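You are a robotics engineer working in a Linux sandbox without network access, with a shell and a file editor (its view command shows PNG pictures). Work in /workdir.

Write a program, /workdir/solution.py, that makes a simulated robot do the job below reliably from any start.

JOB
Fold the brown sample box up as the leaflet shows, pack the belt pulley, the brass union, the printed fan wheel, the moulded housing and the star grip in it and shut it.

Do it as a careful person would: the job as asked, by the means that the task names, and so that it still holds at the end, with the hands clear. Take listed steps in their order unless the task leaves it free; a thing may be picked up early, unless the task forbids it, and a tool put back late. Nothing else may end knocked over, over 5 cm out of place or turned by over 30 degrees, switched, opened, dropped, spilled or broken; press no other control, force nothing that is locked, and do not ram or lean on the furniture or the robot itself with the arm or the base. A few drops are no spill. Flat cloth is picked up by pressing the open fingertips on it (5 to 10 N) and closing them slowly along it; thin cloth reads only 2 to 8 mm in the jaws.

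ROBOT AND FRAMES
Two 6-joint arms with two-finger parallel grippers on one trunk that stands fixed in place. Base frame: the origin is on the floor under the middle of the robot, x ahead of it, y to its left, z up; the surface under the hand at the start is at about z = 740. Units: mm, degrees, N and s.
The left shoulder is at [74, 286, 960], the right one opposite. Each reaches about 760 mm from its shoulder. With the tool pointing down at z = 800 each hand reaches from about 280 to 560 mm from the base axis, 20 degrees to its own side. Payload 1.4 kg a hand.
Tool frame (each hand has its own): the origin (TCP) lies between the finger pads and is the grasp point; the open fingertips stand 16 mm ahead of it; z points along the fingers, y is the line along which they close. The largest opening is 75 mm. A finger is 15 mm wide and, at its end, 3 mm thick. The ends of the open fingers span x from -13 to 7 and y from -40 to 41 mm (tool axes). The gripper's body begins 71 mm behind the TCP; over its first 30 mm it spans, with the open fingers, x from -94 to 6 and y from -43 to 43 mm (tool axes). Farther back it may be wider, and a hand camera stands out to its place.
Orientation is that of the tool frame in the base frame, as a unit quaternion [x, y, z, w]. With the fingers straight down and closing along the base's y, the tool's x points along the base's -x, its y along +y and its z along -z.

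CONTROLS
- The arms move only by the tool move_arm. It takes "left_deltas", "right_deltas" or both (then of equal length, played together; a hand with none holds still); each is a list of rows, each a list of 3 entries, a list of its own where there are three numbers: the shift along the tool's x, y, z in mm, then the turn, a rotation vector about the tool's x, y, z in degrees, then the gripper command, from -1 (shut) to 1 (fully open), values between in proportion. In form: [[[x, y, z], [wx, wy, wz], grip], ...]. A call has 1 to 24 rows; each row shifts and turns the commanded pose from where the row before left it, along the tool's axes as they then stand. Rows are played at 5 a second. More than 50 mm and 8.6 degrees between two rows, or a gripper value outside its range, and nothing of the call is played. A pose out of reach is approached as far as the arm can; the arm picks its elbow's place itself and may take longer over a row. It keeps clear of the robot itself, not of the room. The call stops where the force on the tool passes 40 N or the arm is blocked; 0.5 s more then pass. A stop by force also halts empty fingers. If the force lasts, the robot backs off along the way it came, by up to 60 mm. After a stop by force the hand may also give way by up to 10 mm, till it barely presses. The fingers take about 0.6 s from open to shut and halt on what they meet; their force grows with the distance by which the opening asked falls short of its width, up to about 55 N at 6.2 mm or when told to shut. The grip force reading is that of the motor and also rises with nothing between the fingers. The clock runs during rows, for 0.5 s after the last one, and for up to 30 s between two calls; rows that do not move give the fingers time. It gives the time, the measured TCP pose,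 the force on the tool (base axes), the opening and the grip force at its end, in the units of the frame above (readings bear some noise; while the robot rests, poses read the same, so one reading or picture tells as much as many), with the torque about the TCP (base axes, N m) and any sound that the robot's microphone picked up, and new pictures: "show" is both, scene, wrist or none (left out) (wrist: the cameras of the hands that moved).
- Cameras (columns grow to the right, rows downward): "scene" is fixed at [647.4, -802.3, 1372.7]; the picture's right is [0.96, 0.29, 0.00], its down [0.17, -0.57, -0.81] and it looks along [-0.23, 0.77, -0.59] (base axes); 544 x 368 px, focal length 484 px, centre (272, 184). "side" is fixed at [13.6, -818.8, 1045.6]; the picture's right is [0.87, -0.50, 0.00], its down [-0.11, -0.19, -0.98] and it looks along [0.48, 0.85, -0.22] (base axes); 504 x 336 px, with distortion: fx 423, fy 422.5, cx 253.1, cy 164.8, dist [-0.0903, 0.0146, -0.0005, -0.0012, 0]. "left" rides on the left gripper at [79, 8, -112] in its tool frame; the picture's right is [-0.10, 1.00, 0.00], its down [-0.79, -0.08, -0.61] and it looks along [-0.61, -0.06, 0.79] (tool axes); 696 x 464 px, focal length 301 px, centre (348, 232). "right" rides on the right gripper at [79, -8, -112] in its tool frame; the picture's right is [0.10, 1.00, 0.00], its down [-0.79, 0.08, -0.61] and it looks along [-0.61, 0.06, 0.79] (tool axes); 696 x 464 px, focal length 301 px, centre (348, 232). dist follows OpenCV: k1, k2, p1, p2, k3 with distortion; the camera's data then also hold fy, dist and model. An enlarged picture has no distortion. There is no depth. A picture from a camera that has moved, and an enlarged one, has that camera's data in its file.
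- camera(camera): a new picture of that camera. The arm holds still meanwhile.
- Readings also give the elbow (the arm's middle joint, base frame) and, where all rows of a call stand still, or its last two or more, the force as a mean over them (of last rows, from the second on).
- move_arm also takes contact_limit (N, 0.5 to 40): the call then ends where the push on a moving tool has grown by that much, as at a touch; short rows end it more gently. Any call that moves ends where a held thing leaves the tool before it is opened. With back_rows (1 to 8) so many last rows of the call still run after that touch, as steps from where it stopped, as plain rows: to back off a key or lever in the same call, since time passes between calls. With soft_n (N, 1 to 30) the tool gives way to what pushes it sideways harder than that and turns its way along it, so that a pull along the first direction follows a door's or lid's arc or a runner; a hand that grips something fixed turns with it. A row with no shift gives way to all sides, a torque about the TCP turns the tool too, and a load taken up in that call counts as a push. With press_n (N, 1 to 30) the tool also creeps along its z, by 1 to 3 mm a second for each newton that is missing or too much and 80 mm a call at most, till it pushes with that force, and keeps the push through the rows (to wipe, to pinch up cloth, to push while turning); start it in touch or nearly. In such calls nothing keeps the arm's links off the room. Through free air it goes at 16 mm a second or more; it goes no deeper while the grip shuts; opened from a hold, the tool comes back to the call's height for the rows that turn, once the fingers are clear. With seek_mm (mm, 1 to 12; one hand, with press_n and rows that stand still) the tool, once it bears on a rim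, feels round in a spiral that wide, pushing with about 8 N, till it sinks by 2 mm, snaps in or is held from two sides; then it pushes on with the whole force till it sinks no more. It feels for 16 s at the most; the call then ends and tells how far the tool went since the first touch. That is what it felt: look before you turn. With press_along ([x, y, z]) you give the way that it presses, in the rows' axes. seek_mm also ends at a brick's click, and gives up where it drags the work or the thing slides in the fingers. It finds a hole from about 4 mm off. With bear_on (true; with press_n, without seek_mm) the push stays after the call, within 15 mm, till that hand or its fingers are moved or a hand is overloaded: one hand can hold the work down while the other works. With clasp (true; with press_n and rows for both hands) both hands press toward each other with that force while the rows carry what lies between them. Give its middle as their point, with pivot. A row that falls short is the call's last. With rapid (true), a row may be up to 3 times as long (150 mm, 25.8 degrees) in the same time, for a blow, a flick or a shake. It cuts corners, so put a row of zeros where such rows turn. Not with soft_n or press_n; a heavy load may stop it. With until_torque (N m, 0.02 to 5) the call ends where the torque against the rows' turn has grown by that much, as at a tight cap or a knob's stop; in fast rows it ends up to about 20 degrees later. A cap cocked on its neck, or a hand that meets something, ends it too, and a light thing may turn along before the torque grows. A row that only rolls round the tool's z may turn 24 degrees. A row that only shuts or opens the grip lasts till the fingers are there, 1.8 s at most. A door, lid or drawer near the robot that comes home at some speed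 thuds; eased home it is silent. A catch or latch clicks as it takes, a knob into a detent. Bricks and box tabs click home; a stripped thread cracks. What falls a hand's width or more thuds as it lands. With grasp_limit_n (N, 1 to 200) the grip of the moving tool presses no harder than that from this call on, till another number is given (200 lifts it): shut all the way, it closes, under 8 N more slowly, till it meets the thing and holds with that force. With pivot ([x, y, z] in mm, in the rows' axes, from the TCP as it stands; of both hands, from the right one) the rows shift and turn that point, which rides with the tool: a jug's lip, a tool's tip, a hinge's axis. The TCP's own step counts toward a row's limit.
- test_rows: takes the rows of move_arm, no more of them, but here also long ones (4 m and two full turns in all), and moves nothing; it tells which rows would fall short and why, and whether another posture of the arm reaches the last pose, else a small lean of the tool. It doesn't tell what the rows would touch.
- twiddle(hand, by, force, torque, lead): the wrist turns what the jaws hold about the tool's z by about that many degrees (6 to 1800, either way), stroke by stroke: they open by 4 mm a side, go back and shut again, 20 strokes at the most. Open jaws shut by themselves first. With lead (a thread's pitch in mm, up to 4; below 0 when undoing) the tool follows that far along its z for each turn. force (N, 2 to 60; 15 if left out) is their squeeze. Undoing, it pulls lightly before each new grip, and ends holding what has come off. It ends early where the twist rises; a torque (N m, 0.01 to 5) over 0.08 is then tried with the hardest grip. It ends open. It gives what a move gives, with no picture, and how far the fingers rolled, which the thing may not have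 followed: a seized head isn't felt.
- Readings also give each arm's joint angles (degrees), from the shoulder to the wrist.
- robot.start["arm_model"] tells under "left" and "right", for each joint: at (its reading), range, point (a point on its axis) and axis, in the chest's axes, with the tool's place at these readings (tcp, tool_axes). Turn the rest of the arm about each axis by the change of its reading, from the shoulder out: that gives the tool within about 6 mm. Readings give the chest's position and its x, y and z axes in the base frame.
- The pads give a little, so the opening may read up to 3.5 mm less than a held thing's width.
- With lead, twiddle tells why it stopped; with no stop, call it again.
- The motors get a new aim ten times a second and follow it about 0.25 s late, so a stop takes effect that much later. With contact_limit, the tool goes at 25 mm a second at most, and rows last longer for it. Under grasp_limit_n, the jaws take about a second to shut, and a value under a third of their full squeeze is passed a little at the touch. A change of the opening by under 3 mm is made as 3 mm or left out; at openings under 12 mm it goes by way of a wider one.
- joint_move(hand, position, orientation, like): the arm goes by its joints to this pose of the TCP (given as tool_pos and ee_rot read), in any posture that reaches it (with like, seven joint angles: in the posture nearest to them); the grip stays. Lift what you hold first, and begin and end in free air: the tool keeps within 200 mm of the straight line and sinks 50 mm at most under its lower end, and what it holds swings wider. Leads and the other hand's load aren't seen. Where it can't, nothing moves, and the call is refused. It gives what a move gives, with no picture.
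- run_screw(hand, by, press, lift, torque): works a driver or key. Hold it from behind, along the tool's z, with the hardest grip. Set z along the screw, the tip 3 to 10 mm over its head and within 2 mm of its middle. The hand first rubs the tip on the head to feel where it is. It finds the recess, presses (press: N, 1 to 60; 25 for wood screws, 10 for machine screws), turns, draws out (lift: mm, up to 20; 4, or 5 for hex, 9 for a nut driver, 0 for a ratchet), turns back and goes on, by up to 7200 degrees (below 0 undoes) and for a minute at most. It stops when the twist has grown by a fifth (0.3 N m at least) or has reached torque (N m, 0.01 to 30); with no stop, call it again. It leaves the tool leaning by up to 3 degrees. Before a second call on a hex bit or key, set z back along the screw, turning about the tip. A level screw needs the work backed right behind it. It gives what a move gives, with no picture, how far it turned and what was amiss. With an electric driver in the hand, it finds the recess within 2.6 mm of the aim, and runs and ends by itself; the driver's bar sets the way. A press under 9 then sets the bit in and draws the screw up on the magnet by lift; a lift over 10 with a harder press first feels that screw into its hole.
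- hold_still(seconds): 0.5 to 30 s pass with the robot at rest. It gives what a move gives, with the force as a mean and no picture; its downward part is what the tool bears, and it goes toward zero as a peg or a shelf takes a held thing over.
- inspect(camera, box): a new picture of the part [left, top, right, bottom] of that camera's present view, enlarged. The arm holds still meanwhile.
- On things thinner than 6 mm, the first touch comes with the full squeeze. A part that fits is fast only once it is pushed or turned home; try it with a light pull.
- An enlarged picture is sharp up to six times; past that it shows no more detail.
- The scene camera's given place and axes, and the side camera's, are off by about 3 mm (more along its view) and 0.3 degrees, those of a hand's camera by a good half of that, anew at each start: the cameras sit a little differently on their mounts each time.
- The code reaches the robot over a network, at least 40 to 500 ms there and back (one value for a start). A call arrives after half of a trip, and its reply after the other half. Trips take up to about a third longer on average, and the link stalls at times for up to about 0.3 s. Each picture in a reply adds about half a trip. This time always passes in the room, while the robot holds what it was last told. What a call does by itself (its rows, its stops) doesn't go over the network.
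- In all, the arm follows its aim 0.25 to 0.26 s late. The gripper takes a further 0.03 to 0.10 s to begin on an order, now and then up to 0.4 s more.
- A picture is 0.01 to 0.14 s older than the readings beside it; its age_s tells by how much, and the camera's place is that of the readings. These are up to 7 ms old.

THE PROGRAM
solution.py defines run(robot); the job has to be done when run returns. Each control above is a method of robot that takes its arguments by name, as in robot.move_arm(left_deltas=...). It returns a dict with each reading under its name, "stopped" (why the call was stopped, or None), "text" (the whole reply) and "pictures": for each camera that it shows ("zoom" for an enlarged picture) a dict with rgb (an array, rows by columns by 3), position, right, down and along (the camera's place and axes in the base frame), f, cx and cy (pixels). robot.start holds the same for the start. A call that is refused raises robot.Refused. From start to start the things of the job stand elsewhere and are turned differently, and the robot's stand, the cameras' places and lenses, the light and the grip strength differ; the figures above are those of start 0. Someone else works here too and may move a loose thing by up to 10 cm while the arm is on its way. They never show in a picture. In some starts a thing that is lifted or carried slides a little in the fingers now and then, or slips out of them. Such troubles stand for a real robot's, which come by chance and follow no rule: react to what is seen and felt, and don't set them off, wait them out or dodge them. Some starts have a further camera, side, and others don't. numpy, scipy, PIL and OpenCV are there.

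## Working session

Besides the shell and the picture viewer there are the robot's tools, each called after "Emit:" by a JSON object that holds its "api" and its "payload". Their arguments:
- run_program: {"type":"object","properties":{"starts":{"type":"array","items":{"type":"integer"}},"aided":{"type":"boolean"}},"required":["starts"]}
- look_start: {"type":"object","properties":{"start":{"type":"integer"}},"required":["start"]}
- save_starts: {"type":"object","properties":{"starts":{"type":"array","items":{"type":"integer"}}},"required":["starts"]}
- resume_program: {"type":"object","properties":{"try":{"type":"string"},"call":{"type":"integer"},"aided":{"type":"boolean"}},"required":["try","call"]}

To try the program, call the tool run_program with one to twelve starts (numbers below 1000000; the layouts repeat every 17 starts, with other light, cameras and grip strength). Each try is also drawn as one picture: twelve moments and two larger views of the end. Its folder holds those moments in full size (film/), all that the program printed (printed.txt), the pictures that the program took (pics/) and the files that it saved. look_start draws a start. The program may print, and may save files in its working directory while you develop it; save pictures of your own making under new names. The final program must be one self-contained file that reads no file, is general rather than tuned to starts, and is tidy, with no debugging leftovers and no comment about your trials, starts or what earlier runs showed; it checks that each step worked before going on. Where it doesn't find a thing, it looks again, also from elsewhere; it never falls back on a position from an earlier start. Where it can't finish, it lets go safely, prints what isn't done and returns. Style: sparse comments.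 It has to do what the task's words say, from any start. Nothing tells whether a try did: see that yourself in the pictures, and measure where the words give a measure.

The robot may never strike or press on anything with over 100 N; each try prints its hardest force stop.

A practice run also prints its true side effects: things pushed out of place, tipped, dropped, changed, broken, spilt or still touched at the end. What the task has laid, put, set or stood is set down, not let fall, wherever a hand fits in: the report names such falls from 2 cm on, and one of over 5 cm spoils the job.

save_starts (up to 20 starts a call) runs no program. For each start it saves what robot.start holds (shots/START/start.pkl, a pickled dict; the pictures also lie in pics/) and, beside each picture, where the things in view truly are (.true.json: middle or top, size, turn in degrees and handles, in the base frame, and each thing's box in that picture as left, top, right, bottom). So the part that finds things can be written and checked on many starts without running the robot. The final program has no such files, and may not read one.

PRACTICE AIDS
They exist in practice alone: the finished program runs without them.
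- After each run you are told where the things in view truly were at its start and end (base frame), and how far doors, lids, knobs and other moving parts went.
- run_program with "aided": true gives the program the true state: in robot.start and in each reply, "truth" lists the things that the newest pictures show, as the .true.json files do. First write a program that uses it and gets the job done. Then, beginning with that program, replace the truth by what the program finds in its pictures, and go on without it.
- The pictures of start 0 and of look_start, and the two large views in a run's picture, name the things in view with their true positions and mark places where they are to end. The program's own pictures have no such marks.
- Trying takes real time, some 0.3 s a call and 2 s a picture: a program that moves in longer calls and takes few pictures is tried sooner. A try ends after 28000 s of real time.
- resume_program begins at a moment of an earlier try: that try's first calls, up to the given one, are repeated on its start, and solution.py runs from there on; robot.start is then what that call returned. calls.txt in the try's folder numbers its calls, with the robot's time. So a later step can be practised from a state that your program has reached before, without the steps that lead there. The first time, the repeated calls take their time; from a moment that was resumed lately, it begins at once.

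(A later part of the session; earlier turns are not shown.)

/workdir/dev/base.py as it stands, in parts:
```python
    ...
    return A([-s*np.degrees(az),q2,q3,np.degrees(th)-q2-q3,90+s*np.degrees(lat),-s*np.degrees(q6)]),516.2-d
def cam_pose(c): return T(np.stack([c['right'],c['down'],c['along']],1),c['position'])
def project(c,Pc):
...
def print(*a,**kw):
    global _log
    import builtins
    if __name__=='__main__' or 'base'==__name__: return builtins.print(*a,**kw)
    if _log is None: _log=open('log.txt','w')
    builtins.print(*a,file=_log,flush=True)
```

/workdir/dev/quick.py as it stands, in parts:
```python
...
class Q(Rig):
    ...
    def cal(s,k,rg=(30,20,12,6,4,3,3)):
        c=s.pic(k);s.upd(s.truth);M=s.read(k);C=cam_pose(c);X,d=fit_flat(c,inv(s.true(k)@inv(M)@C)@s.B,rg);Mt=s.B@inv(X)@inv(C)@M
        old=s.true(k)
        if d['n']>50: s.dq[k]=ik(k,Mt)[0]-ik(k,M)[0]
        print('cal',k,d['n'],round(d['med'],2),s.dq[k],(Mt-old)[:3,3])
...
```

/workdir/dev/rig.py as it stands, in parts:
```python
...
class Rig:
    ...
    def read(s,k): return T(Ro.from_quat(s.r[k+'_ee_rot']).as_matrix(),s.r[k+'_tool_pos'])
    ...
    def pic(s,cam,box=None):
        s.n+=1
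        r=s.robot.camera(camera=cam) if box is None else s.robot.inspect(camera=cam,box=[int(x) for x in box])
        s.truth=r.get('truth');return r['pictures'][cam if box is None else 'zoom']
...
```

```bash
mkdir -p /workdir/src; cd /workdir/src; cat > a_geom.py <<'E'
"""Folds the mailer box, packs the five parts and shuts the lid."""
import cv2
import numpy as np
from scipy.spatial.transform import Rotation

A = np.array
SIGN = {'left': 1, 'right': -1}
OTHER = {'left': 'right', 'right': 'left'}
X, Y, Z = np.eye(3)


class Failed(Exception):
    pass


def pose(R=None, p=(0, 0, 0)):
    M = np.eye(4)
    if R is not None:
        M[:3, :3] = R
    M[:3, 3] = p
    return M


def unit(v):
    return A(v, float) / np.linalg.norm(v)


def rot(axis, deg):
    x, y, z = unit(axis)
    K = A([[0, -z, y], [z, 0, -x], [-y, x, 0]])
    return np.eye(3) + sin(deg) * K + (1 - cos(deg)) * K @ K


def sin(deg):
    return np.sin(np.radians(deg))


def cos(deg):
    return np.cos(np.radians(deg))


def inv(M):
    return pose(M[:3, :3].T, -M[:3, :3].T @ M[:3, 3])


def at(M, P):
    return A(P, float) @ M[:3, :3].T + M[:3, 3]


def turn_of(M):
    return Rotation.from_matrix(M[:3, :3]).as_rotvec(degrees=True)


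def twist(d):
    return pose(Rotation.from_rotvec(d[3:6], degrees=True).as_matrix(), d[:3])


def about(axis, deg, p):
    R = rot(axis, deg)
    return pose(R, p - R @ A(p, float))


def blend(M0, M1, t, pt):
    R = M0[:3, :3] @ Rotation.from_rotvec(turn_of(inv(M0) @ M1) * t, degrees=True).as_matrix()
    return pose(R, at(M0, pt) * (1 - t) + at(M1, pt) * t - R @ pt)


def lean(azimuth, dip):
    return A([cos(azimuth) * cos(dip), sin(azimuth) * cos(dip), -sin(dip)])


TIP = A([0, 0, 16.])


def hand(p, z, x, pt=TIP):
    """Tool pose with its point pt at p, the fingers along z and the camera toward x."""
    z = unit(z)
    x = unit(x - z * np.dot(x, z))
    R = np.stack([x, np.cross(z, x), z], 1)
    return pose(R, p - R @ A(pt, float))


# ---------------------------------------------------------------- arm

STIFF = np.radians([80, 80, 80, 10, 10, 10])
FRICTION = A([.1, .35, .22, .22, .26, .2])
FLEX = A([0, .034, .067, .45, .7, 0])
MASSES = [(0, [0, 0, 0]), (1.4, [0, 0, 132]), (1, [-50, 0, 125]), (.45, [0, 0, 50]), (.4, [0, 0, 20]), (.75, [3, 0, 70])]


def chain(k, q):
    s = SIGN[k]
    axes = [-s * Z, Y, Y, Y, -s * X, -s * Z]
    steps = [(60, 300 * s, 960), (20, 0, 0), (0, 0, 264), (-60, 0, 245), (0, 0, 0), (0, 0, 74)]
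    M, joints = np.eye(4), []
    for axis, step, a in zip(axes, steps, q - A([0, 0, 0, 0, 90, 0])):
        M = M @ pose(rot(axis, a), step)
        joints.append((M[:3, :3] @ axis, M))
    return joints, M @ pose(None, (44, 0, 166.3))


def fk(k, q):
    return chain(k, q)[1]


def ik(k, M):
    """Joint angles and the reach to spare."""
    s = SIGN[k]
    z, x = M[:3, 2], M[:3, 0]
    W = at(M, [-44, 0, -166.3]) - [60, 300 * s, 960]
    az = np.arctan2(W[1], W[0])
    r = A([np.cos(az), np.sin(az), 0])
    pitch = np.arctan2(z @ r, z[2]) % (2 * np.pi)
    side = np.arcsin(np.clip(z @ np.cross(Z, r), -1, 1))
    a, b = np.hypot(W[0], W[1]) - 20 - 74 * np.sin(pitch), W[2] - 74 * np.cos(pitch)
    d = np.hypot(a, b)
    e = np.arccos(np.clip((d * d - 264 ** 2 - 252.2 ** 2) / (2 * 264 * 252.2), -1, 1))
    q2 = np.arctan2(a, b) - np.arctan2(252.2 * np.sin(e), 264 + 252.2 * np.cos(e))
    x0 = r * np.cos(pitch) - Z * np.sin(pitch)
    roll = np.arctan2(np.cross(x0, x) @ z, x0 @ x)
    q = np.degrees([-s * az, q2, e, pitch - q2 - e, s * side, -s * roll])
    return q + [0, 0, 13.76, -13.76, 90, 0], 516.2 - d


def room(k, M):
    """How far a pose lies inside the arm's limits, roughly in degrees."""
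    q, spare = ik(k, M)
    return min(spare / 2, 88 - abs(q[3]), q[4] - 2, 178 - q[4], 118 - abs(q[5]))


def sag(k, q):
    joints = chain(k, q)[0]
    loads = [(m, at(M, c)) for (m, c), (_, M) in zip(MASSES, joints)]
    torque = [sum(m * (p - M[:3, 3]) for m, p in loads[i:]) @ np.cross(axis, Z) * .00981
              for i, (axis, M) in enumerate(joints)]
    return FLEX * torque
E
cat > b_model.py <<'E'


# ---------------------------------------------------------------- box
# Box frame: x from the front wall to the lid, y to the left, origin under the middle of the floor.

def mirrored(half):
    return half + [(u, -v) for u, v in half[::-1]]


def panels():
    """name: (parent, outline when flat); the outline's closing edge is the crease."""
    P = {'floor': (None, mirrored([(-69, 91.3), (69, 91.3)])),
         'front': ('floor', mirrored([(-69, 92.7), (-114.5, 92.7)])),
         'top': ('front', mirrored([(-114.5, 88.8), (-121.3, 88.8)])),
         'inner': ('top', mirrored([(-121.3, 89.1), (-163.9, 85.7), (-163.9, 67.5), (-166.9, 65.5),
                                    (-166.9, 34), (-163.9, 32)])),
         'back': ('floor', mirrored([(69, 92.4), (114.5, 92.4)])),
         'lid': ('back', mirrored([(114.5, 87.5), (242, 87.5)])),
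         'tuck': ('lid', mirrored([(242, 82.9), (280.4, 71.4)]))}
    half = {'side': ('floor', [(-66.3, 91.3), (-66.3, 136.9), (66.3, 136.9), (66.3, 91.3)]),
            'front ear': ('side', [(-66.3, 94.4), (-124.3, 94.4), (-124.3, 124.9), (-104, 134.9), (-66.3, 134.9)]),
            'back ear': ('side', [(66.3, 94.4), (119.3, 94.4), (119.3, 124.8), (100, 134.9), (66.3, 134.9)]),
            'wing': ('lid', [(121.3, 86), (123, 94.5), (127.5, 101.5), (135, 108.7), (147, 116.8), (162, 124.4),
                             (223, 124.4), (237.3, 86)])}
    for k, s in SIGN.items():
        for name, (parent, points) in half.items():
            P[f'{k} {name}'] = (f'{k} side' if parent == 'side' else parent, [(u, s * v) for u, v in points])
    return {n: (parent, A([(u, v, HALF_CARD) for u, v in points])) for n, (parent, points) in P.items()}


HALF_CARD = 1.4
PANELS = panels()
FLAPS = list(PANELS)[1:]
CREASES = {}
for _name in FLAPS:
    _rim = PANELS[_name][1]
    _axis = unit(_rim[-1] - _rim[0])
    CREASES[_name] = (_axis * np.sign(np.cross(_axis, _rim.mean(0) - _rim[0])[2]), _rim[0])


def folded(angles):
    """Each panel's move away from its flat place."""
    F = {'floor': np.eye(4)}
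    for n in FLAPS:
        F[n] = F[PANELS[n][0]] @ about(CREASES[n][0], angles[n], CREASES[n][1])
    return F


def rim_points():
    rows = []
    for i, name in enumerate(FLAPS):
        rim = PANELS[name][1]
        spin = np.sign(np.cross(rim, np.roll(rim, -1, 0))[:, 2].sum())
        for j, (a, b) in enumerate(zip(rim, np.roll(rim, -1, 0))):
            crease = j == len(rim) - 1
            shared = any(PANELS[c][0] == name and abs(np.cross(CREASES[c][0], [a, b] - CREASES[c][1])).max() < 2
                         for c in FLAPS)
            length = np.linalg.norm(b - a)
            if length > 8 and not shared:
                d = (b - a) / length
                rows += [(a + d * t, d, spin * np.cross(d, Z), i, crease)
                         for t in np.linspace(2.5, length - 2.5, max(2, int(length / 4)))]
    return [A(column) for column in zip(*rows)]


RIM, RIM_ALONG, RIM_OUT, RIM_FLAP, RIM_CREASE = rim_points()
E
cat > c_see.py <<'E'


# ---------------------------------------------------------------- seeing

def project(pic, P):
    return P[..., :2] / np.maximum(P[..., 2:], 5) * pic['f'] + [pic['cx'] - .5, pic['cy'] - .5]


def sample(image, m):
    m = m.astype(np.float32)
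    return cv2.remap(image, m[..., 0], m[..., 1], cv2.INTER_LINEAR, borderValue=np.nan)


def fingertip(pic, guess):
    """The pixel where a finger's outline has narrowed to 8 px."""
    u, v = np.round(guess).astype(int)
    patch = pic['rgb'][v - 16:v + 16, u - 20:u + 21].mean(2)
    lo, hi = np.percentile(patch, [4, 70])
    dark = cv2.resize(patch, None, fx=4, fy=4) < (lo + hi) / 2
    width = dark.sum(1) / 4
    i = np.argmax(width >= 8)
    if hi < 2 * lo + 20 or width[:8].any() or not 0 < i < 110:
        return None
    rows = np.arange(i - 4, i + 5)
    column = np.nonzero(dark[rows])[1].mean()
    row = np.polyval(np.polyfit(width[rows], rows, 1), 8)
    return A([u - 20, v - 16]) + (A([column, row]) - 1.5) / 4


class View:
    """One hand camera picture with the joint angles at which it was taken."""

    def __init__(self, k, pic, tool, q):
        self.k, self.pic, self.q = k, pic, q
        self.mount = inv(tool) @ pose(np.stack([pic['right'], pic['down'], pic['along']], 1), pic['position'])
        self.rgb = cv2.GaussianBlur(pic['rgb'].astype(np.float32), (0, 0), .6)
        self.light = self.rgb.mean(2)
        self.red = self.rgb[..., 0] - self.rgb[..., 1]
        self.tint = self.red / (self.light + 10)

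    def silhouette(self, C, F, scale=1):
        h, w = self.light.shape
        mask = np.zeros((h // scale, w // scale), np.uint8)
        for name, (_, rim) in PANELS.items():
            P = at(C @ F[name], rim)
            if P[:, 2].max() > 20:
                m = (project(self.pic, P) + .5) / scale - .5
                cv2.fillPoly(mask, [np.round(np.clip(m, -2e4, 2e4) * 8).astype(np.int32)], 1, shift=3)
        return mask


class World:
    """Kalman filter over both arms' errors (base, joints, camera mount), the box's pose and its creases."""
    ARM = {'left': 0, 'right': 18}
    BOX = 36
    FLAP = {name: 42 + i for i, name in enumerate(FLAPS)}

    def __init__(self, table):
        arm = [8, 5, 1.5, .2, .4, .01, .8, .5, .6, 2.5, 2.5, 2.5, 1.2, 1.2, 3, .15, .15, .15]
        self.x = np.zeros(42 + len(FLAPS))
        for k, i in self.ARM.items():
            self.x[i:i + 9] = [-2, 0, -.4, .17 * SIGN[k], -.95, 0, 0, .5, -.25]
        self.x[self.BOX + 2] = table
        self.P = np.diag(A(arm * 2 + [30, 30, .3, .01, .01, 10] + [.05] * len(FLAPS)) ** 2)
        self.last = {}

    def base(self, k, x):
        origin = pose(None, (60, 300 * SIGN[k], 960))
        return origin @ twist(x[self.ARM[k]:]) @ inv(origin)

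    def tool(self, k, q, x=None):
        x = self.x if x is None else x
        i = self.ARM[k]
        return self.base(k, x) @ fk(k, q + x[i + 6:i + 12])

    def joints(self, k, M):
        i = self.ARM[k]
        q = ik(k, inv(self.base(k, self.x)) @ M)[0] - self.x[i + 6:i + 12]
        return q - sag(k, q)

    def camera(self, view, x=None):
        x = self.x if x is None else x
        return self.tool(view.k, view.q, x) @ view.mount @ twist(x[self.ARM[view.k] + 12:])

    def box(self, x=None):
        b = (self.x if x is None else x)[self.BOX:]
        return pose(rot(Z, b[5]) @ rot(Y, b[4]) @ rot(X, b[3]), b[:3])

    def angles(self, x=None):
        return dict(zip(FLAPS, (self.x if x is None else x)[42:]))

    def angle(self, name):
        return self.x[self.FLAP[name]]

    def reset(self, i, value, spread):
        self.x[i] = value
        self.P[i], self.P[:, i] = 0, 0
        self.P[i, i] = spread ** 2

    def expect(self, name, value, spread):
        self.reset(self.FLAP[name], value, spread)

    def place(self, B):
        self.x[self.BOX:self.BOX + 2] = B[:2, 3]
        self.x[self.BOX + 5] = np.degrees(np.arctan2(B[1, 0], B[0, 0]))

    def loosen(self, mm, deg):
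        for j, spread in ((0, mm), (1, mm), (5, deg)):
            self.P[self.BOX + j, self.BOX + j] += spread ** 2

    def fit_mount(self, view):
        s, i = SIGN[view.k], self.ARM[view.k] + 12
        for mark in ([5, -38.9 * s, 14], [5.05, 39.4 * s, 14]):
            def pixel(d):
                return project(view.pic, at(inv(view.mount @ twist(d)), mark))
            d = self.x[i:i + 6]
            seen = fingertip(view.pic, pixel(d))
            if seen is not None:
                H = np.zeros((2, len(self.x)))
                H[:, i:i + 6] = A([pixel(d + e * .01) - pixel(d) for e in np.eye(6)]).T / .01
                S, miss = H @ self.P @ H.T + np.eye(2) * .3, seen - pixel(d)
                if miss @ np.linalg.solve(S, miss) < 14:
                    K = self.P @ H.T @ np.linalg.inv(S)
                    self.x, self.P = self.x + K @ miss, self.P - K @ H @ self.P

    def outline(self, view, x):
        """Points on the box's outline: pixels, outward normals, and how they move with x and with camera play."""
        def seen_from(y):
            return inv(self.camera(view, y)) @ self.box(y)
        C, F = seen_from(x), folded(self.angles(x))
        M = A([C @ F[n] for n in FLAPS])[RIM_FLAP]
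        R = M[:, :3, :3]
        P, along, out = (np.einsum('nij,nj->ni', R, v) for v in (RIM, RIM_ALONG, RIM_OUT))
        P += M[:, :3, 3]
        across = np.cross(P, along)
        across /= np.linalg.norm(across, axis=1)[:, None]
        across *= np.sign((across * out).sum(1))[:, None]
        rise = abs((across * R[:, :, 2]).sum(1))
        P += across * (HALF_CARD * np.where(RIM_CREASE, 1, rise * np.where((P * out).sum(1) < 0, .2, 1)))[:, None]
        m = project(view.pic, P)
        normal = across[:, :2] / np.linalg.norm(across[:, :2], axis=1)[:, None]
        mask = view.silhouette(C, F).astype(np.float32)
        px = view.pic['f'] / np.maximum(P[:, 2], 5)
        beyond = sample(mask, m[:, None] + normal[:, None] * (A([2, 4])[None] + .6 * px[:, None])[..., None])
        keep = (P[:, 2] > 25) & (beyond.sum(1) == 0)
        P, m, normal, px, flap = P[keep], m[keep], normal[keep], px[keep], RIM_FLAP[keep]
        grad = np.c_[normal, -(normal * P[:, :2]).sum(1) / P[:, 2]] * px[:, None]
        play = np.c_[grad, np.radians(np.cross(P, grad))]
        J = np.zeros((len(P), len(x)))
        for j in [*range(self.ARM[view.k], self.ARM[view.k] + 18), *range(self.BOX, self.BOX + 6)]:
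            D = seen_from(x + np.eye(len(x))[j] * .01) @ inv(C)
            J[:, j] = play @ np.r_[D[:3, 3], turn_of(D)] / .01
        for i, name in enumerate(FLAPS):
            rows = flap == i
            while name != 'floor':
                axis, point = (C @ F[name])[:3, :3] @ CREASES[name][0], at(C @ F[name], CREASES[name][1])
                J[rows, self.FLAP[name]] = play[rows] @ np.r_[np.radians(np.cross(point, axis)), axis]
                name = PANELS[name][0]
        return m, normal, px, np.c_[J, play], flap

    @staticmethod
    def edges(view, m, normal, reach):
        """How far along each normal the picture turns from card to table."""
        ts = np.arange(-reach.max() - 3, reach.max() + 3.1, .5)
        S = m[:, None] + normal[:, None] * ts[None, :, None]
        tint, red = sample(view.tint, S), sample(view.red, S)
        fall = np.nan_to_num(red[:, 4:-8] - red[:, 8:-4])
        far = abs(ts[6:-6]) / reach[:, None]
        score = np.where((tint[:, :-12] > .05) & (tint[:, 12:] < -.1) & (far <= 1), fall * (1 - .3 * far), 0)
        k = score.argmax(1)
        window = red[np.arange(len(k))[:, None], k[:, None] + np.arange(13)]
        share = np.clip((window - window[:, -1:]) / (window[:, :1] - window[:, -1:] + 1e-6), 0, 1)
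        return np.nan_to_num(ts[k] + .5 * (share.sum(1) - .5)), score.max(1) > 4

    def update(self, view):
        """Fits the outline; returns how many points agree on each flap."""
        i, n = self.ARM[view.k] + 6, len(self.x)
        moved = np.minimum(abs(view.q - self.last.get(view.k, view.q)), 60)
        self.P[range(i, i + 6), range(i, i + 6)] += A([.03, .03, .03, .08, .08, .08]) ** 2 * moved / 30
        self.last[view.k] = view.q
        prior = np.zeros((n + 6, n + 6))
        prior[:n, :n], prior[n:, n:] = self.P, np.diag(A([.3, .3, .3, .05, .05, .05]) ** 2)
        know, d, P, good = np.linalg.inv(prior), np.zeros(n + 6), prior, A([], int)
        for shrink in (1, .6, .35, .2, .1, .05, 0, 0):
            m, normal, px, J, flap = self.outline(view, self.x + d[:n])
            if len(m) < 10:
                break
            shift = J[:, n:] @ d[n:]
            reach = np.clip(3 * np.sqrt((J @ (shrink ** 2 * prior + (shrink < 1) * P) * J).sum(1)), 3, 45)
            off, found = self.edges(view, m + normal * shift[:, None], normal, reach)
            noise, step = .4 + (.45 * px) ** 2, np.zeros(n + 6)
            for soft in (reach / 2, reach / 4, reach / 6):
                miss = off - J @ step
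                w = found / noise / (1 + (miss / np.maximum(soft, .5 + .15 * px)) ** 2) ** 2
                P = np.linalg.inv(know + J.T @ (J * w[:, None]))
                step = P @ (J.T @ (w * off) - know @ d)
            d += step
            good = flap[found & (abs(off - J @ step) < .8 + .4 * px)]
        if len(good) >= 12:
            self.x, self.P = self.x + d[:n], (P + P.T)[:n, :n] / 2
        return dict(zip(FLAPS, np.bincount(good, minlength=len(FLAPS))))
E
cd ../tmp; cat > t1.py <<'E'
import pickle,time
exec(''.join(open('/workdir/src/'+f).read() for f in ('a_geom.py','b_model.py','c_see.py')))
np.set_printoptions(precision=1,suppress=True,linewidth=200)
for st in (0,7,12):
    B,D=pickle.load(open(f'/workdir/runs/013_start{st}/cal.pkl','rb'));W=World(740);W.place(B);W.x[36:38]+=[5,-5]
    print(B[:2,3],np.degrees(np.arctan2(B[1,0],B[0,0])))
    for j in (0,30,5,35,10,40,15,45,20,50,25,55,28,58,2,32,12,42):
        k,c,r,cmd=D[j];M=pose(Rotation.from_quat(r[k+'_ee_rot']).as_matrix(),r[k+'_tool_pos']);q=ik(k,M)[0];v=View(k,c,M,q+sag(k,q));t=time.time()
        b=at(inv(W.box())@W.tool(k,v.q),TIP);W.fit_mount(v);g=W.update(v)
        print(k[0],sum(g.values()),at(inv(W.box())@W.tool(k,v.q),TIP)-b,end=' | ')
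    print('\n',W.x[[36,37,38,41]],W.x[:18],W.x[18:36],time.time()-t)
E
python3 t1.py
```

```text
[437. -69.] 29.999999999999996
l 210 [13.8 -0.7 -1.1] | r 128 [-0.5 -0.3  3. ] | l 0 [-0.4 -0.2  0.1] | r 4 [-0.  -0.1  0.1] | l 119 [ 9.2 -4.1  3. ] | r 164 [-4.8 -7.9 -1.4] | l 10 [-0.1 -0.  -0.3] | r 14 [ 0.1  0.6 -0.9] | l 1 [ 0.  -0.3 -0.2] | r 6 [ 0.1 -0.1  0.1] | l 19 [ 0.2 -0.5  0.2] | r 26 [-1.4 -0.   0.9] | l 22 [-0.6 -0.3 -0.1] | r 10 [-0.  0. -0.] | l 1 [0. 0. 0.] | r 197 [1.  4.5 3.3] | l 0 [ 0.  0. -0.] | r 11 [ 0. -0. -0.] | 
 [427.8 -53.9 739.9  33.3] [-18.1   1.6   0.7   0.3  -1.    0.   -3.1   0.5   0.    0.8   0.4  -1.9   0.3   0.2   2.4  -0.    0.1   0.3] [-3.8 -9.5  1.3  0.1 -0.4  0.   3.   0.3 -0.5 -2.  -0.2 -0.1 -0.1 -0.2 -1.8 -0.1  0.1 -0.2] 0.09073185920715332
[347. -33.] -19.999999999999996
l 146 [16.1  5.3  9.4] | r 219 [ 19.8 -17.    1.8] | l 41 [-0.8 -2.3 -9. ] | r 4 [-0.6  1.  -0. ] | l 51 [ 0.5 -1.9  3.8] | r 2 [-0.2  0.3 -0. ] | l 1 [0. 0. 0.] | r 147 [ 0.3 -1.6  0.3] | l 191 [-1.5 -3.   0.3] | r 144 [ 0.7 -0.9 -0.7] | l 2 [0. 0. 0.] | r 7 [-0.1 -0.  -0.1] | l 26 [0.4 0.4 0.3] | r 5 [ 0.   0.  -0.1] | l 11 [0. 0. 0.] | r 10 [0. 0. 0.] | l 114 [-0.3 -3.2  2.3] | r 12 [-0.4  0.1 -0.2] | 
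 [346.1 -45.6 740.1 -20.3] [ 4.  10.1 -2.4 -0.  -0.7  0.   0.   0.1  0.7 -5.4 -3.8  1.2 -0.2 -0.8  0.9 -0.1 -0.2  0.1] [ 1.1 -6.5 -0.2 -0.2 -1.3  0.   0.6  0.5  0.2  0.4  2.2 -1.7 -0.2 -0.5 -2.2 -0.1 -0.2  0. ] 0.09360313415527344
[384.  44.] 2.0
l 123 [8.9 7.6 0.2] | r 229 [ -3.1 -28.1   1. ] | l 12 [16.7 -5.5 -6.6] | r 4 [-0.1  0.1  0.1] | l 1 [ 0.8 -0.1 -0.6] | r 66 [-11.1  10.7  -7.2] | l 13 [-2.5 -0.2  0.5] | r 6 [ 0.  -0.1  0.2] | l 0 [-0.1  0.1  0.5] | r 6 [-0.   0.   0.1] | l 76 [-2.  -0.1 -0.8] | r 77 [-0.8  2.6  0.1] | l 2 [0. 0. 0.] | r 63 [-1.6 -1.4 -1.3] | l 58 [ 0.1  0.8 -0.5] | r 68 [1.4 1.3 1.6] | l 7 [ 0.   0.  -0.1] | r 94 [-0.   0.4 -0.1] | 
 [358.7  62.6 740.1  -0.9] [ 4.4  5.  -2.2  0.   0.   0.  -3.3  0.8  0.   1.5 -0.9 -5.2 -0.4 -1.5 -0.9  0.3  0.2 -0.1] [-20.2 -11.1  -2.6  -0.3  -0.1   0.    2.3  -0.1  -0.1  -2.2  -0.6   5.5   0.4  -0.3  -3.3   0.4   0.5   0.2] 0.09093189239501953
```

```bash
cd /workdir/tmp; cat > lib.py <<'E'
import pickle,time,glob,json,sys
exec(''.join(open(f).read() for f in sorted(glob.glob('/workdir/src/[abc]*.py'))))
np.set_printoptions(precision=1,suppress=True,linewidth=200)
def draw(W,v,col=(0,0,255),im=None,sc=1):
    if im is None: im=cv2.resize(v.pic['rgb'][...,::-1],None,fx=sc,fy=sc,interpolation=cv2.INTER_CUBIC)
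    m,n,px,J,fl=W.outline(v,W.x)
    for a,b in zip((m+.5)*sc-.5,n): cv2.line(im,tuple(np.round(a).astype(int)),tuple(np.round(a+b*3).astype(int)),col,1)
    return im
def sheet(ims,c):
    while len(ims)%c: ims.append(ims[0]*0)
    cv2.imwrite('/workdir/tmp/a.png',np.vstack([np.hstack(ims[i:i+c]) for i in range(0,len(ims),c)]))
E
cat > t1.py <<'E'
exec(open('lib.py').read())
ims=[]
for st in (0,):
    B,D=pickle.load(open(f'/workdir/runs/013_start{st}/cal.pkl','rb'));W=World(740);W.place(B);W.x[36:38]+=[5,-5]
    for j in (0,30,5,35):
        k,c,r,cmd=D[j];M=pose(Rotation.from_quat(r[k+'_ee_rot']).as_matrix(),r[k+'_tool_pos']);q=ik(k,M)[0];v=View(k,c,M,q+sag(k,q));t=time.time()
        im=draw(W,v);W.fit_mount(v);g=W.update(v);ims.append(draw(W,v,(255,0,0),im));print(sag(k,q),np.sqrt(np.diag(W.P))[:42])
sheet(ims,2)
E
python3 t1.py
```

```text
[ 0.   0.4  0.3  0.1  0.1 -0. ] [6.9 4.6 1.5 0.2 0.4 0.  0.7 0.4 0.6 0.6 0.4 2.3 0.4 0.4 0.7 0.1 0.1 0.1 8.  5.  1.5 0.2 0.4 0.  0.8 0.5 0.6 2.5 2.5 2.5 1.2 1.2 3.  0.1 0.1 0.1 7.9 8.5 0.3 0.  0.  2.3]
[ 0.   0.4  0.3 -0.   0.  -0. ] [6.2 3.5 1.4 0.2 0.4 0.  0.4 0.4 0.6 0.5 0.4 1.8 0.4 0.4 0.7 0.1 0.1 0.1 4.8 4.2 1.5 0.2 0.4 0.  0.7 0.5 0.6 0.7 0.4 1.6 0.4 0.4 0.7 0.1 0.1 0.1 4.9 5.3 0.3 0.  0.  1.7]
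[ 0.   0.4  0.4  0.1  0.4 -0. ] [6.2 3.5 1.4 0.2 0.4 0.  0.4 0.4 0.6 0.5 0.4 1.8 0.4 0.4 0.5 0.1 0.1 0.1 4.8 4.2 1.5 0.2 0.4 0.  0.7 0.5 0.6 0.7 0.4 1.6 0.4 0.4 0.7 0.1 0.1 0.1 4.9 5.3 0.3 0.  0.  1.7]
[ 0.   0.4  0.3 -0.1  0.6 -0. ] [6.2 3.5 1.4 0.2 0.4 0.  0.4 0.4 0.6 0.5 0.4 1.8 0.4 0.4 0.5 0.1 0.1 0.1 4.8 4.2 1.5 0.2 0.4 0.  0.7 0.5 0.6 0.7 0.4 1.7 0.4 0.4 0.6 0.1 0.1 0.1 4.9 5.3 0.3 0.  0.  1.7]
```

View /workdir/tmp/a.png

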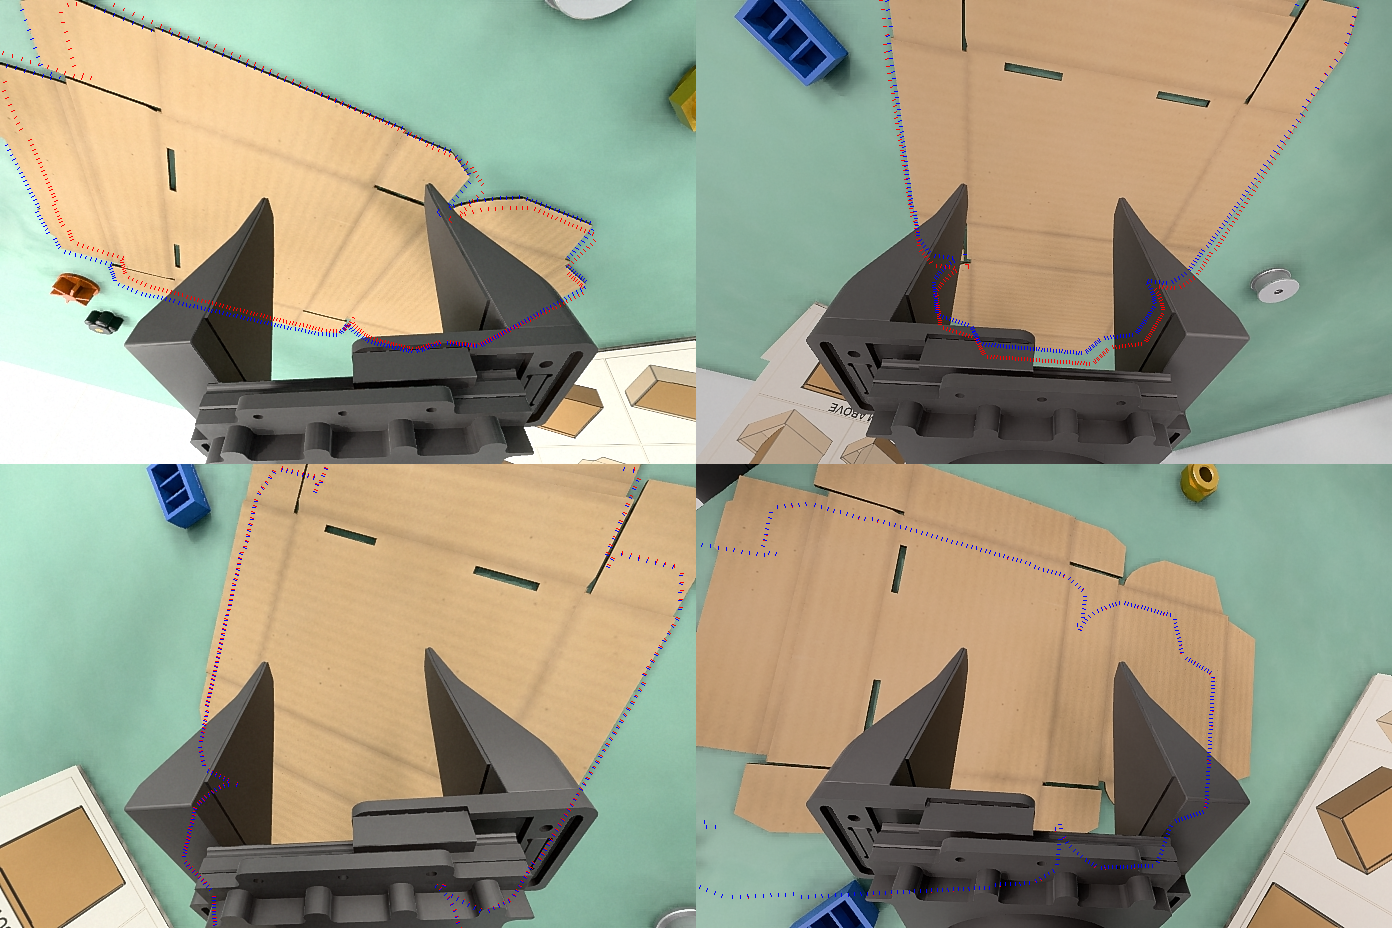

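```bash
cd /workdir/tmp; sed -i 's/(-60, 0, 245), (0, 0, 0), (0, 0, 74)\]/(-60, 0, 245), (0, 0, 74), (0, 0, 0)]/; s/(.4, \[0, 0, 20\])/(.4, [0, 0, 20])/' ../src/a_geom.py; cat > t1.py <<'E'
exec(open('lib.py').read())
for st in (0,7,12):
    B,D=pickle.load(open(f'/workdir/runs/013_start{st}/cal.pkl','rb'));W=World(740);W.place(B);W.x[36:38]+=[5,-5]
    print(B[:2,3],np.degrees(np.arctan2(B[1,0],B[0,0])))
    for j in (0,30,5,35,10,40,15,45,20,50,25,55,28,58,2,32,12,42):
        k,c,r,cmd=D[j];M=pose(Rotation.from_quat(r[k+'_ee_rot']).as_matrix(),r[k+'_tool_pos']);q=ik(k,M)[0];v=View(k,c,M,q+sag(k,q));t=time.time()
        b=at(inv(W.box())@W.tool(k,v.q),TIP);W.fit_mount(v);g=W.update(v)
        print(k[0],sum(g.values()),at(inv(W.box())@W.tool(k,v.q),TIP)-b,end=' | ')
    print('\n',W.x[[36,37,38,41]],W.x[:18],W.x[18:36],time.time()-t)
E
python3 t1.py
```

```text
[437. -69.] 29.999999999999996
l 214 [ 8.1 -4.4 -0.6] | r 131 [2.2 3.2 1.9] | l 66 [-0.1  5.3  1.5] | r 31 [-2.1 -2.9 -2.5] | l 23 [ 1.  -1.   1.3] | r 180 [3.8 3.9 1.5] | l 1 [0. 0. 0.] | r 123 [-0.5 -0.   0.8] | l 1 [0. 0. 0.] | r 71 [-0.2  1.8  1. ] | l 1 [0. 0. 0.] | r 130 [ 0.5  1.2 -2. ] | l 5 [0. 0. 0.] | r 216 [-0.4  0.3 -0.3] | l 63 [-0.2  0.9 -0.8] | r 200 [ 0.9 -0.2  0.3] | l 9 [ 0. -0. -0.] | r 232 [0.2 1.  0.4] | 
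 [451.1 -79.1 740.1  25.1] [  8.1 -14.3  -1.1   0.1  -1.6   0.   -1.2   0.4   1.8  -0.7  -0.9  -7.7   1.3   0.9   2.6   0.6  -0.4   0. ] [-8.6 16.  -0.9  0.2 -1.5 -0.  -3.8  0.8 -0.3 -1.7 -0.2  1.2  0.1 -0.2 -2.1 -0.1  0.  -0.1] 0.0939795970916748
[347. -33.] -19.999999999999996
l 154 [  9.1 -17.    8.2] | r 218 [14.1 -2.5  1. ] | l 177 [-3.1  2.1  1.8] | r 146 [-0.6  1.1 -2.4] | l 153 [ 0.6 -2.4 -2.2] | r 120 [ 1.3  0.4 -0.2] | l 215 [-0.5 -0.6 -0.1] | r 144 [-0.1 -0.3  0.7] | l 255 [-0.7 -0.5  0.3] | r 144 [-0.3 -0.5 -0.2] | l 231 [ 0.1  0.2 -0.2] | r 109 [-0.4 -0.  -0.1] | l 252 [-0.4 -0.3 -0.2] | r 220 [-0.1  0.8 -0.3] | l 103 [ 0.6  0.7 -0.3] | r 173 [0.3 0.6 0.5] | l 198 [ 0.4  0.  -0.4] | r 177 [-0.3  0.1  0.2] | 
 [357.1 -39.9 740.1 -20.8] [-4.2  2.8 -0.1  0.4 -0.7 -0.   0.2  0.3 -1.1 -4.  -3.   1.6 -0.2 -0.6  1.6 -0.1 -0.1  0.1] [ 9.2  0.9 -1.6  0.  -0.9  0.   0.   0.3 -0.1  0.4  2.4 -2.  -0.5 -0.3 -2.1 -0.  -0.1 -0. ] 0.08912897109985352
[384.  44.] 2.0
l 131 [ 6.1 -0.7  0.1] | r 234 [-9.1 -5.6  2.1] | l 118 [-0.   1.7 -0.1] | r 165 [-3.8  5.7 -0.2] | l 227 [-0.7  0.2  0.3] | r 266 [0.  0.  0.3] | l 181 [ 0.6 -0.9 -0.3] | r 187 [-0.2  1.2  0.1] | l 219 [-0.2 -1.1  1. ] | r 206 [0.1 0.2 0.2] | l 174 [-1.3  0.2 -0.4] | r 173 [ 0.1 -0.6 -0.4] | l 170 [-0.2  0.   0.1] | r 226 [ 0.2 -0.4 -0.1] | l 186 [ 0.1  0.9 -0.1] | r 211 [ 0.1 -0.1 -0. ] | l 146 [ 0.1 -0.8 -0.2] | r 158 [ 0.2  0.4 -0.1] | 
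 [374.2  43.1 740.    2. ] [-2.5 -0.4  0.4  0.4 -0.7  0.  -0.5  0.3 -0.2  1.6 -1.1  0.6 -0.3 -2.5 -0.1 -0.1  0.2 -0. ] [-8.  -2.7 -0.9 -0.1 -1.   0.   0.1  0.3 -0.  -0.3 -0.4  0.1  1.9 -1.  -3.2  0.2 -0.   0. ] 0.09026312828063965
```

```bash
cd /workdir/tmp; cat > t2.py <<'E'
exec(open('lib.py').read())
ims=[]
for st in (0,):
    B,D=pickle.load(open(f'/workdir/runs/013_start{st}/cal.pkl','rb'));W=World(740);W.place(B);W.x[36:38]+=[5,-5]
    for j in (0,30,5,35):
        k,c,r,cmd=D[j];M=pose(Rotation.from_quat(r[k+'_ee_rot']).as_matrix(),r[k+'_tool_pos']);q=ik(k,M)[0];v=View(k,c,M,q+sag(k,q));t=time.time()
        im=draw(W,v);W.fit_mount(v);g=W.update(v);ims.append(draw(W,v,(255,0,0),im));print(W.x[:42])
sheet(ims[2:],2)
E
python3 t2.py
```

```text
[ -2.6  -0.6  -0.4   0.2  -0.9  -0.    0.1   0.5  -0.2   0.9   0.6  -0.3   0.   -0.    2.8   0.    0.    0.   -2.    0.   -0.4  -0.2  -0.9   0.    0.    0.5  -0.2   0.    0.    0.    0.    0.    0.
   0.    0.    0.  433.2 -70.5 740.   -0.    0.   31.8]
[ -9.   -4.6  -1.2   0.2  -0.9   0.   -1.4   0.7  -0.2   0.8   0.4  -1.6   0.   -0.1   2.7  -0.    0.    0.   -1.7   1.8   0.2  -0.1  -1.1   0.    0.2   0.3  -0.2  -1.8  -0.4  -1.5   0.1  -0.2  -2.3
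  -0.    0.   -0.  440.4 -67.2 740.   -0.    0.   32. ]
[ -0.   -3.   -3.5   0.1  -1.7   0.   -1.8   0.4   1.8  -0.1  -2.  -10.4  -0.    0.6   2.3   0.5   0.1   0.1  -6.    2.   -0.2  -0.1  -1.   -0.   -0.3   0.3  -0.3  -1.9  -0.1   6.6   0.1  -0.1  -2.4
  -0.   -0.   -0.  442.1 -64.8 740.1   0.    0.   23.4]
[ -0.2  -3.7  -3.4   0.1  -1.7   0.   -1.8   0.3   1.8  -0.1  -1.9 -10.2   0.1   0.6   2.3   0.5   0.1   0.1  -7.9   1.8  -1.1  -0.1  -1.3  -0.   -0.8   0.6   0.3  -2.8  -0.6   5.6   0.4   0.4  -2.1
   0.2  -0.1  -0.1 442.5 -64.9 740.1   0.    0.   23.6]
```

View /workdir/tmp/a.png

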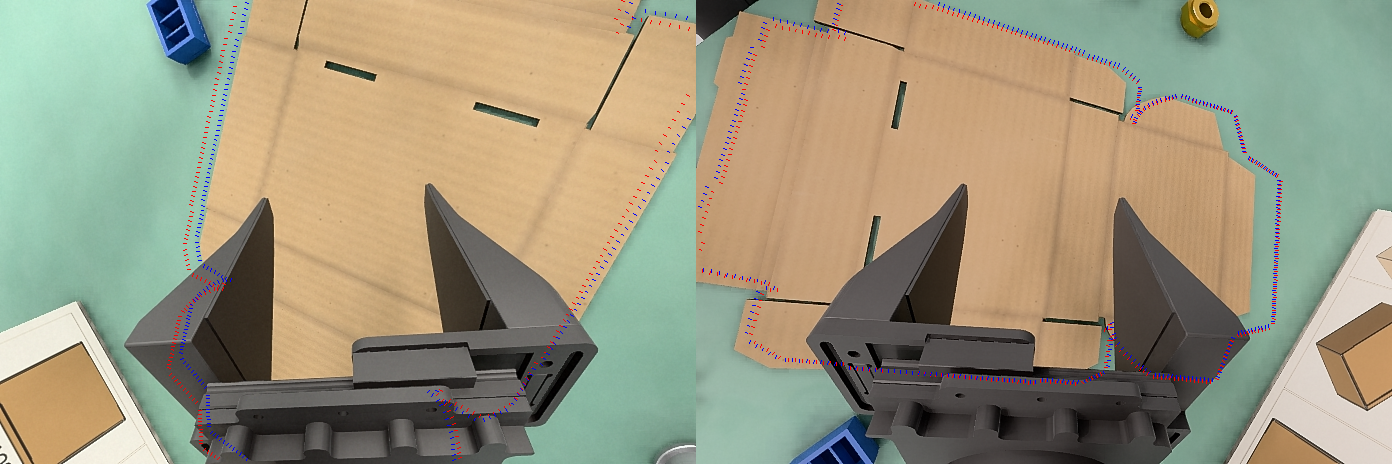

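```bash
cd /workdir/tmp; sed "s/^            d += step/            d += step;print(shrink,len(m),found.sum(),np.percentile(reach,[10,50,90]),np.percentile(abs(off[found]),[10,50,90]),np.percentile(abs(miss[found]),[10,50,90]),d[6:12],d[36:42],d[n:]) if DBG else 0/" ../src/c_see.py > dbg.py; cat > t2.py <<'E'
exec(open('lib.py').read());exec(open('dbg.py').read())
B,D=pickle.load(open(f'/workdir/runs/013_start0/cal.pkl','rb'));W=World(740);W.place(B);W.x[36:38]+=[5,-5]
for j in (0,30,5):
    DBG=j==5
    k,c,r,cmd=D[j];M=pose(Rotation.from_quat(r[k+'_ee_rot']).as_matrix(),r[k+'_tool_pos']);q=ik(k,M)[0];v=View(k,c,M,q+sag(k,q));t=time.time()
    W.fit_mount(v);g=W.update(v)
E
python3 t2.py
```

```text
1 198 94 [12.7 32.9 45. ] [12.7 14.  17. ] [0.1 0.4 1.7] [-0.2 -0.4  1.1 -0.3 -1.1 -4. ] [-1.3  2.7  0.1  0.   0.  -3.7] [ 0.4  0.2  0.2 -0.   0.   0. ]
0.6 194 90 [ 6.5 21.6 29.4] [1.7 2.  5.3] [0.  0.1 0.9] [-0.3 -0.4  1.4 -0.5 -1.4 -4.5] [-1.2  3.   0.1  0.   0.  -4.1] [ 0.6  0.2  0.2 -0.   0.1  0. ]
0.35 195 90 [ 3.8 12.6 17.3] [1.1 1.4 5.3] [0.  0.1 1. ] [-0.3 -0.4  1.4 -0.6 -1.6 -5.2] [-0.4  2.5  0.1  0.   0.  -4.9] [ 0.6  0.2  0.2 -0.1  0.1  0. ]
0.2 194 90 [ 3.   7.4 10. ] [0.9 1.6 6. ] [0.  0.2 1.1] [-0.4 -0.3  1.5 -0.7 -1.8 -6.1] [ 0.4  2.1  0.1  0.   0.  -5.7] [ 0.5  0.2  0.2 -0.1  0.1  0. ]
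0.1 196 78 [3.  4.1 5.2] [0.9 1.7 5.9] [0.1 0.3 0.9] [-0.4 -0.3  1.6 -0.7 -2.  -7.1] [ 0.8  2.3  0.1  0.   0.  -6.8] [ 0.6  0.3  0.4 -0.1  0.1  0. ]
0.05 196 64 [3.  3.  3.5] [0.2 1.5 4. ] [0.2 0.4 0.8] [-0.4 -0.3  1.8 -0.8 -2.1 -7.7] [ 1.   2.4  0.1  0.   0.  -7.4] [ 0.6  0.4  0.5 -0.1  0.1  0. ]
0 196 65 [3. 3. 3.] [0.5 1.1 3.5] [0.1 0.3 0.9] [-0.4 -0.3  1.9 -0.8 -2.2 -8.3] [ 1.3  2.4  0.1  0.   0.  -8. ] [ 0.6  0.4  0.5 -0.1  0.1  0. ]
0 196 67 [3. 3. 3.] [0.6 1.1 3.5] [0.1 0.3 1. ] [-0.5 -0.3  1.9 -0.9 -2.4 -8.9] [ 1.7  2.3  0.1  0.   0.  -8.6] [ 0.6  0.4  0.5 -0.1  0.1  0. ]
```

```bash
cd /workdir/tmp; python3 - <<'E'
p='/workdir/src/c_see.py';s=open(p).read()
s=s.replace("""        self.mount = inv(tool) @ pose(np.stack([pic['right'], pic['down'], pic['along']], 1), pic['position'])
""","""        self.mount = inv(tool) @ hand(pic['position'], pic['along'], pic['right'], (0, 0, 0))
""")
open(p,'w').write(s)
E
python3 t1.py
```

```text
[437. -69.] 29.999999999999996
l 212 [ 8.4 -4.7 -0.5] | r 134 [3.  2.3 0.6] | l 89 [ 1.5 -2.   0.7] | r 212 [1.1 1.  0.4] | l 136 [-0.5 -0.2 -0.2] | r 181 [-0.2 -0.4  0.3] | l 179 [-0.8  0.3 -0.4] | r 120 [-0.2  0.8 -0.1] | l 167 [0.8 0.1 0.5] | r 128 [ 0.4 -1.  -0.2] | l 120 [ 0.4 -0.1 -0. ] | r 131 [-0.9 -0.6 -0.4] | l 175 [-0.5 -0.2  0.1] | r 214 [-0.2 -0.2  0.1] | l 130 [-0.4  0.  -0.1] | r 198 [-0.   0.5  0.4] | l 117 [-0.   0.  -0.1] | r 229 [-0.2  0.3 -0. ] | 
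 [436.3 -65.4 740.1  30.2] [ 2.8 -1.4 -1.9  0.1 -1.6  0.  -0.4  0.7  0.3  0.9  0.  -2.5  1.   0.   2.4  0.1 -0.2  0. ] [-6.4  1.2 -0.4 -0.  -1.2  0.   0.2  0.3  0.1 -1.9 -0.6  0.2  0.5 -0.3 -2.3 -0.2 -0.1 -0.2] 0.0965585708618164
[347. -33.] -19.999999999999996
l 154 [  9.1 -17.2   7.6] | r 220 [10.1 -4.2  1.7] | l 176 [-3.1  2.2  2.2] | r 146 [-0.6  1.3 -1.8] | l 156 [ 0.7 -2.5 -2.4] | r 120 [ 1.4  0.  -0.3] | l 214 [-0.5 -0.6 -0.2] | r 145 [-0.  -0.2  0.5] | l 255 [-0.6 -0.4  0.6] | r 144 [-0.2 -0.5 -0.3] | l 233 [ 0.1  0.2 -0.1] | r 110 [-0.3  0.  -0.1] | l 252 [-0.4 -0.3 -0.1] | r 221 [-0.2  0.7 -0.4] | l 102 [ 0.6  0.7 -0.3] | r 174 [0.1 0.4 0.4] | l 198 [ 0.2  0.1 -0. ] | r 178 [-0.2  0.1  0.1] | 
 [352.7 -42.6 740.  -21. ] [-7.8  1.  -0.4  0.4 -0.7 -0.   0.3  0.2 -1.1 -3.8 -3.   1.6 -0.  -0.8  2.  -0.1 -0.2  0.1] [ 3.8 -0.9 -1.4 -0.  -1.  -0.  -0.2  0.4 -0.1  0.4  2.3 -2.  -0.5 -0.4 -2.1 -0.  -0.1 -0.1] 0.09193038940429688
[384.  44.] 2.0
l 130 [ 7.2 -1.1 -0.3] | r 233 [-10.1  -4.5   1.1] | l 117 [-0.1  0.4 -0.3] | r 164 [-0.2  1.5 -0.6] | l 225 [-0.3 -1.6 -0.7] | r 266 [-0.2  0.2  0. ] | l 181 [ 0.1 -0.8  0.3] | r 188 [-0.5  1.3 -0. ] | l 220 [-0.5 -0.4  0.2] | r 205 [0.1 0.3 0.2] | l 175 [-0.7  0.1 -0.4] | r 173 [ 0.1 -0.6 -0.3] | l 170 [-0.1 -0.   0.1] | r 226 [ 0.2 -0.2 -0.3] | l 186 [ 0.2  0.3 -0.3] | r 212 [-0.  -0.2 -0.1] | l 146 [-0.  -0.7 -0.3] | r 158 [ 0.1  0.3 -0. ] | 
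 [378.1  43.2 740.    1.8] [ 1.9  1.6 -1.4  0.3 -1.   0.  -0.2  0.7 -0.4  1.8 -1.2  0.7 -0.3 -2.4 -1.3 -0.1  0.1 -0.1] [-5.1 -1.7 -0.3 -0.1 -1.1 -0.  -0.1  0.4  0.1 -0.4 -0.4  0.2  1.8 -1.  -3.2  0.2  0.  -0. ] 0.09197211265563965
```

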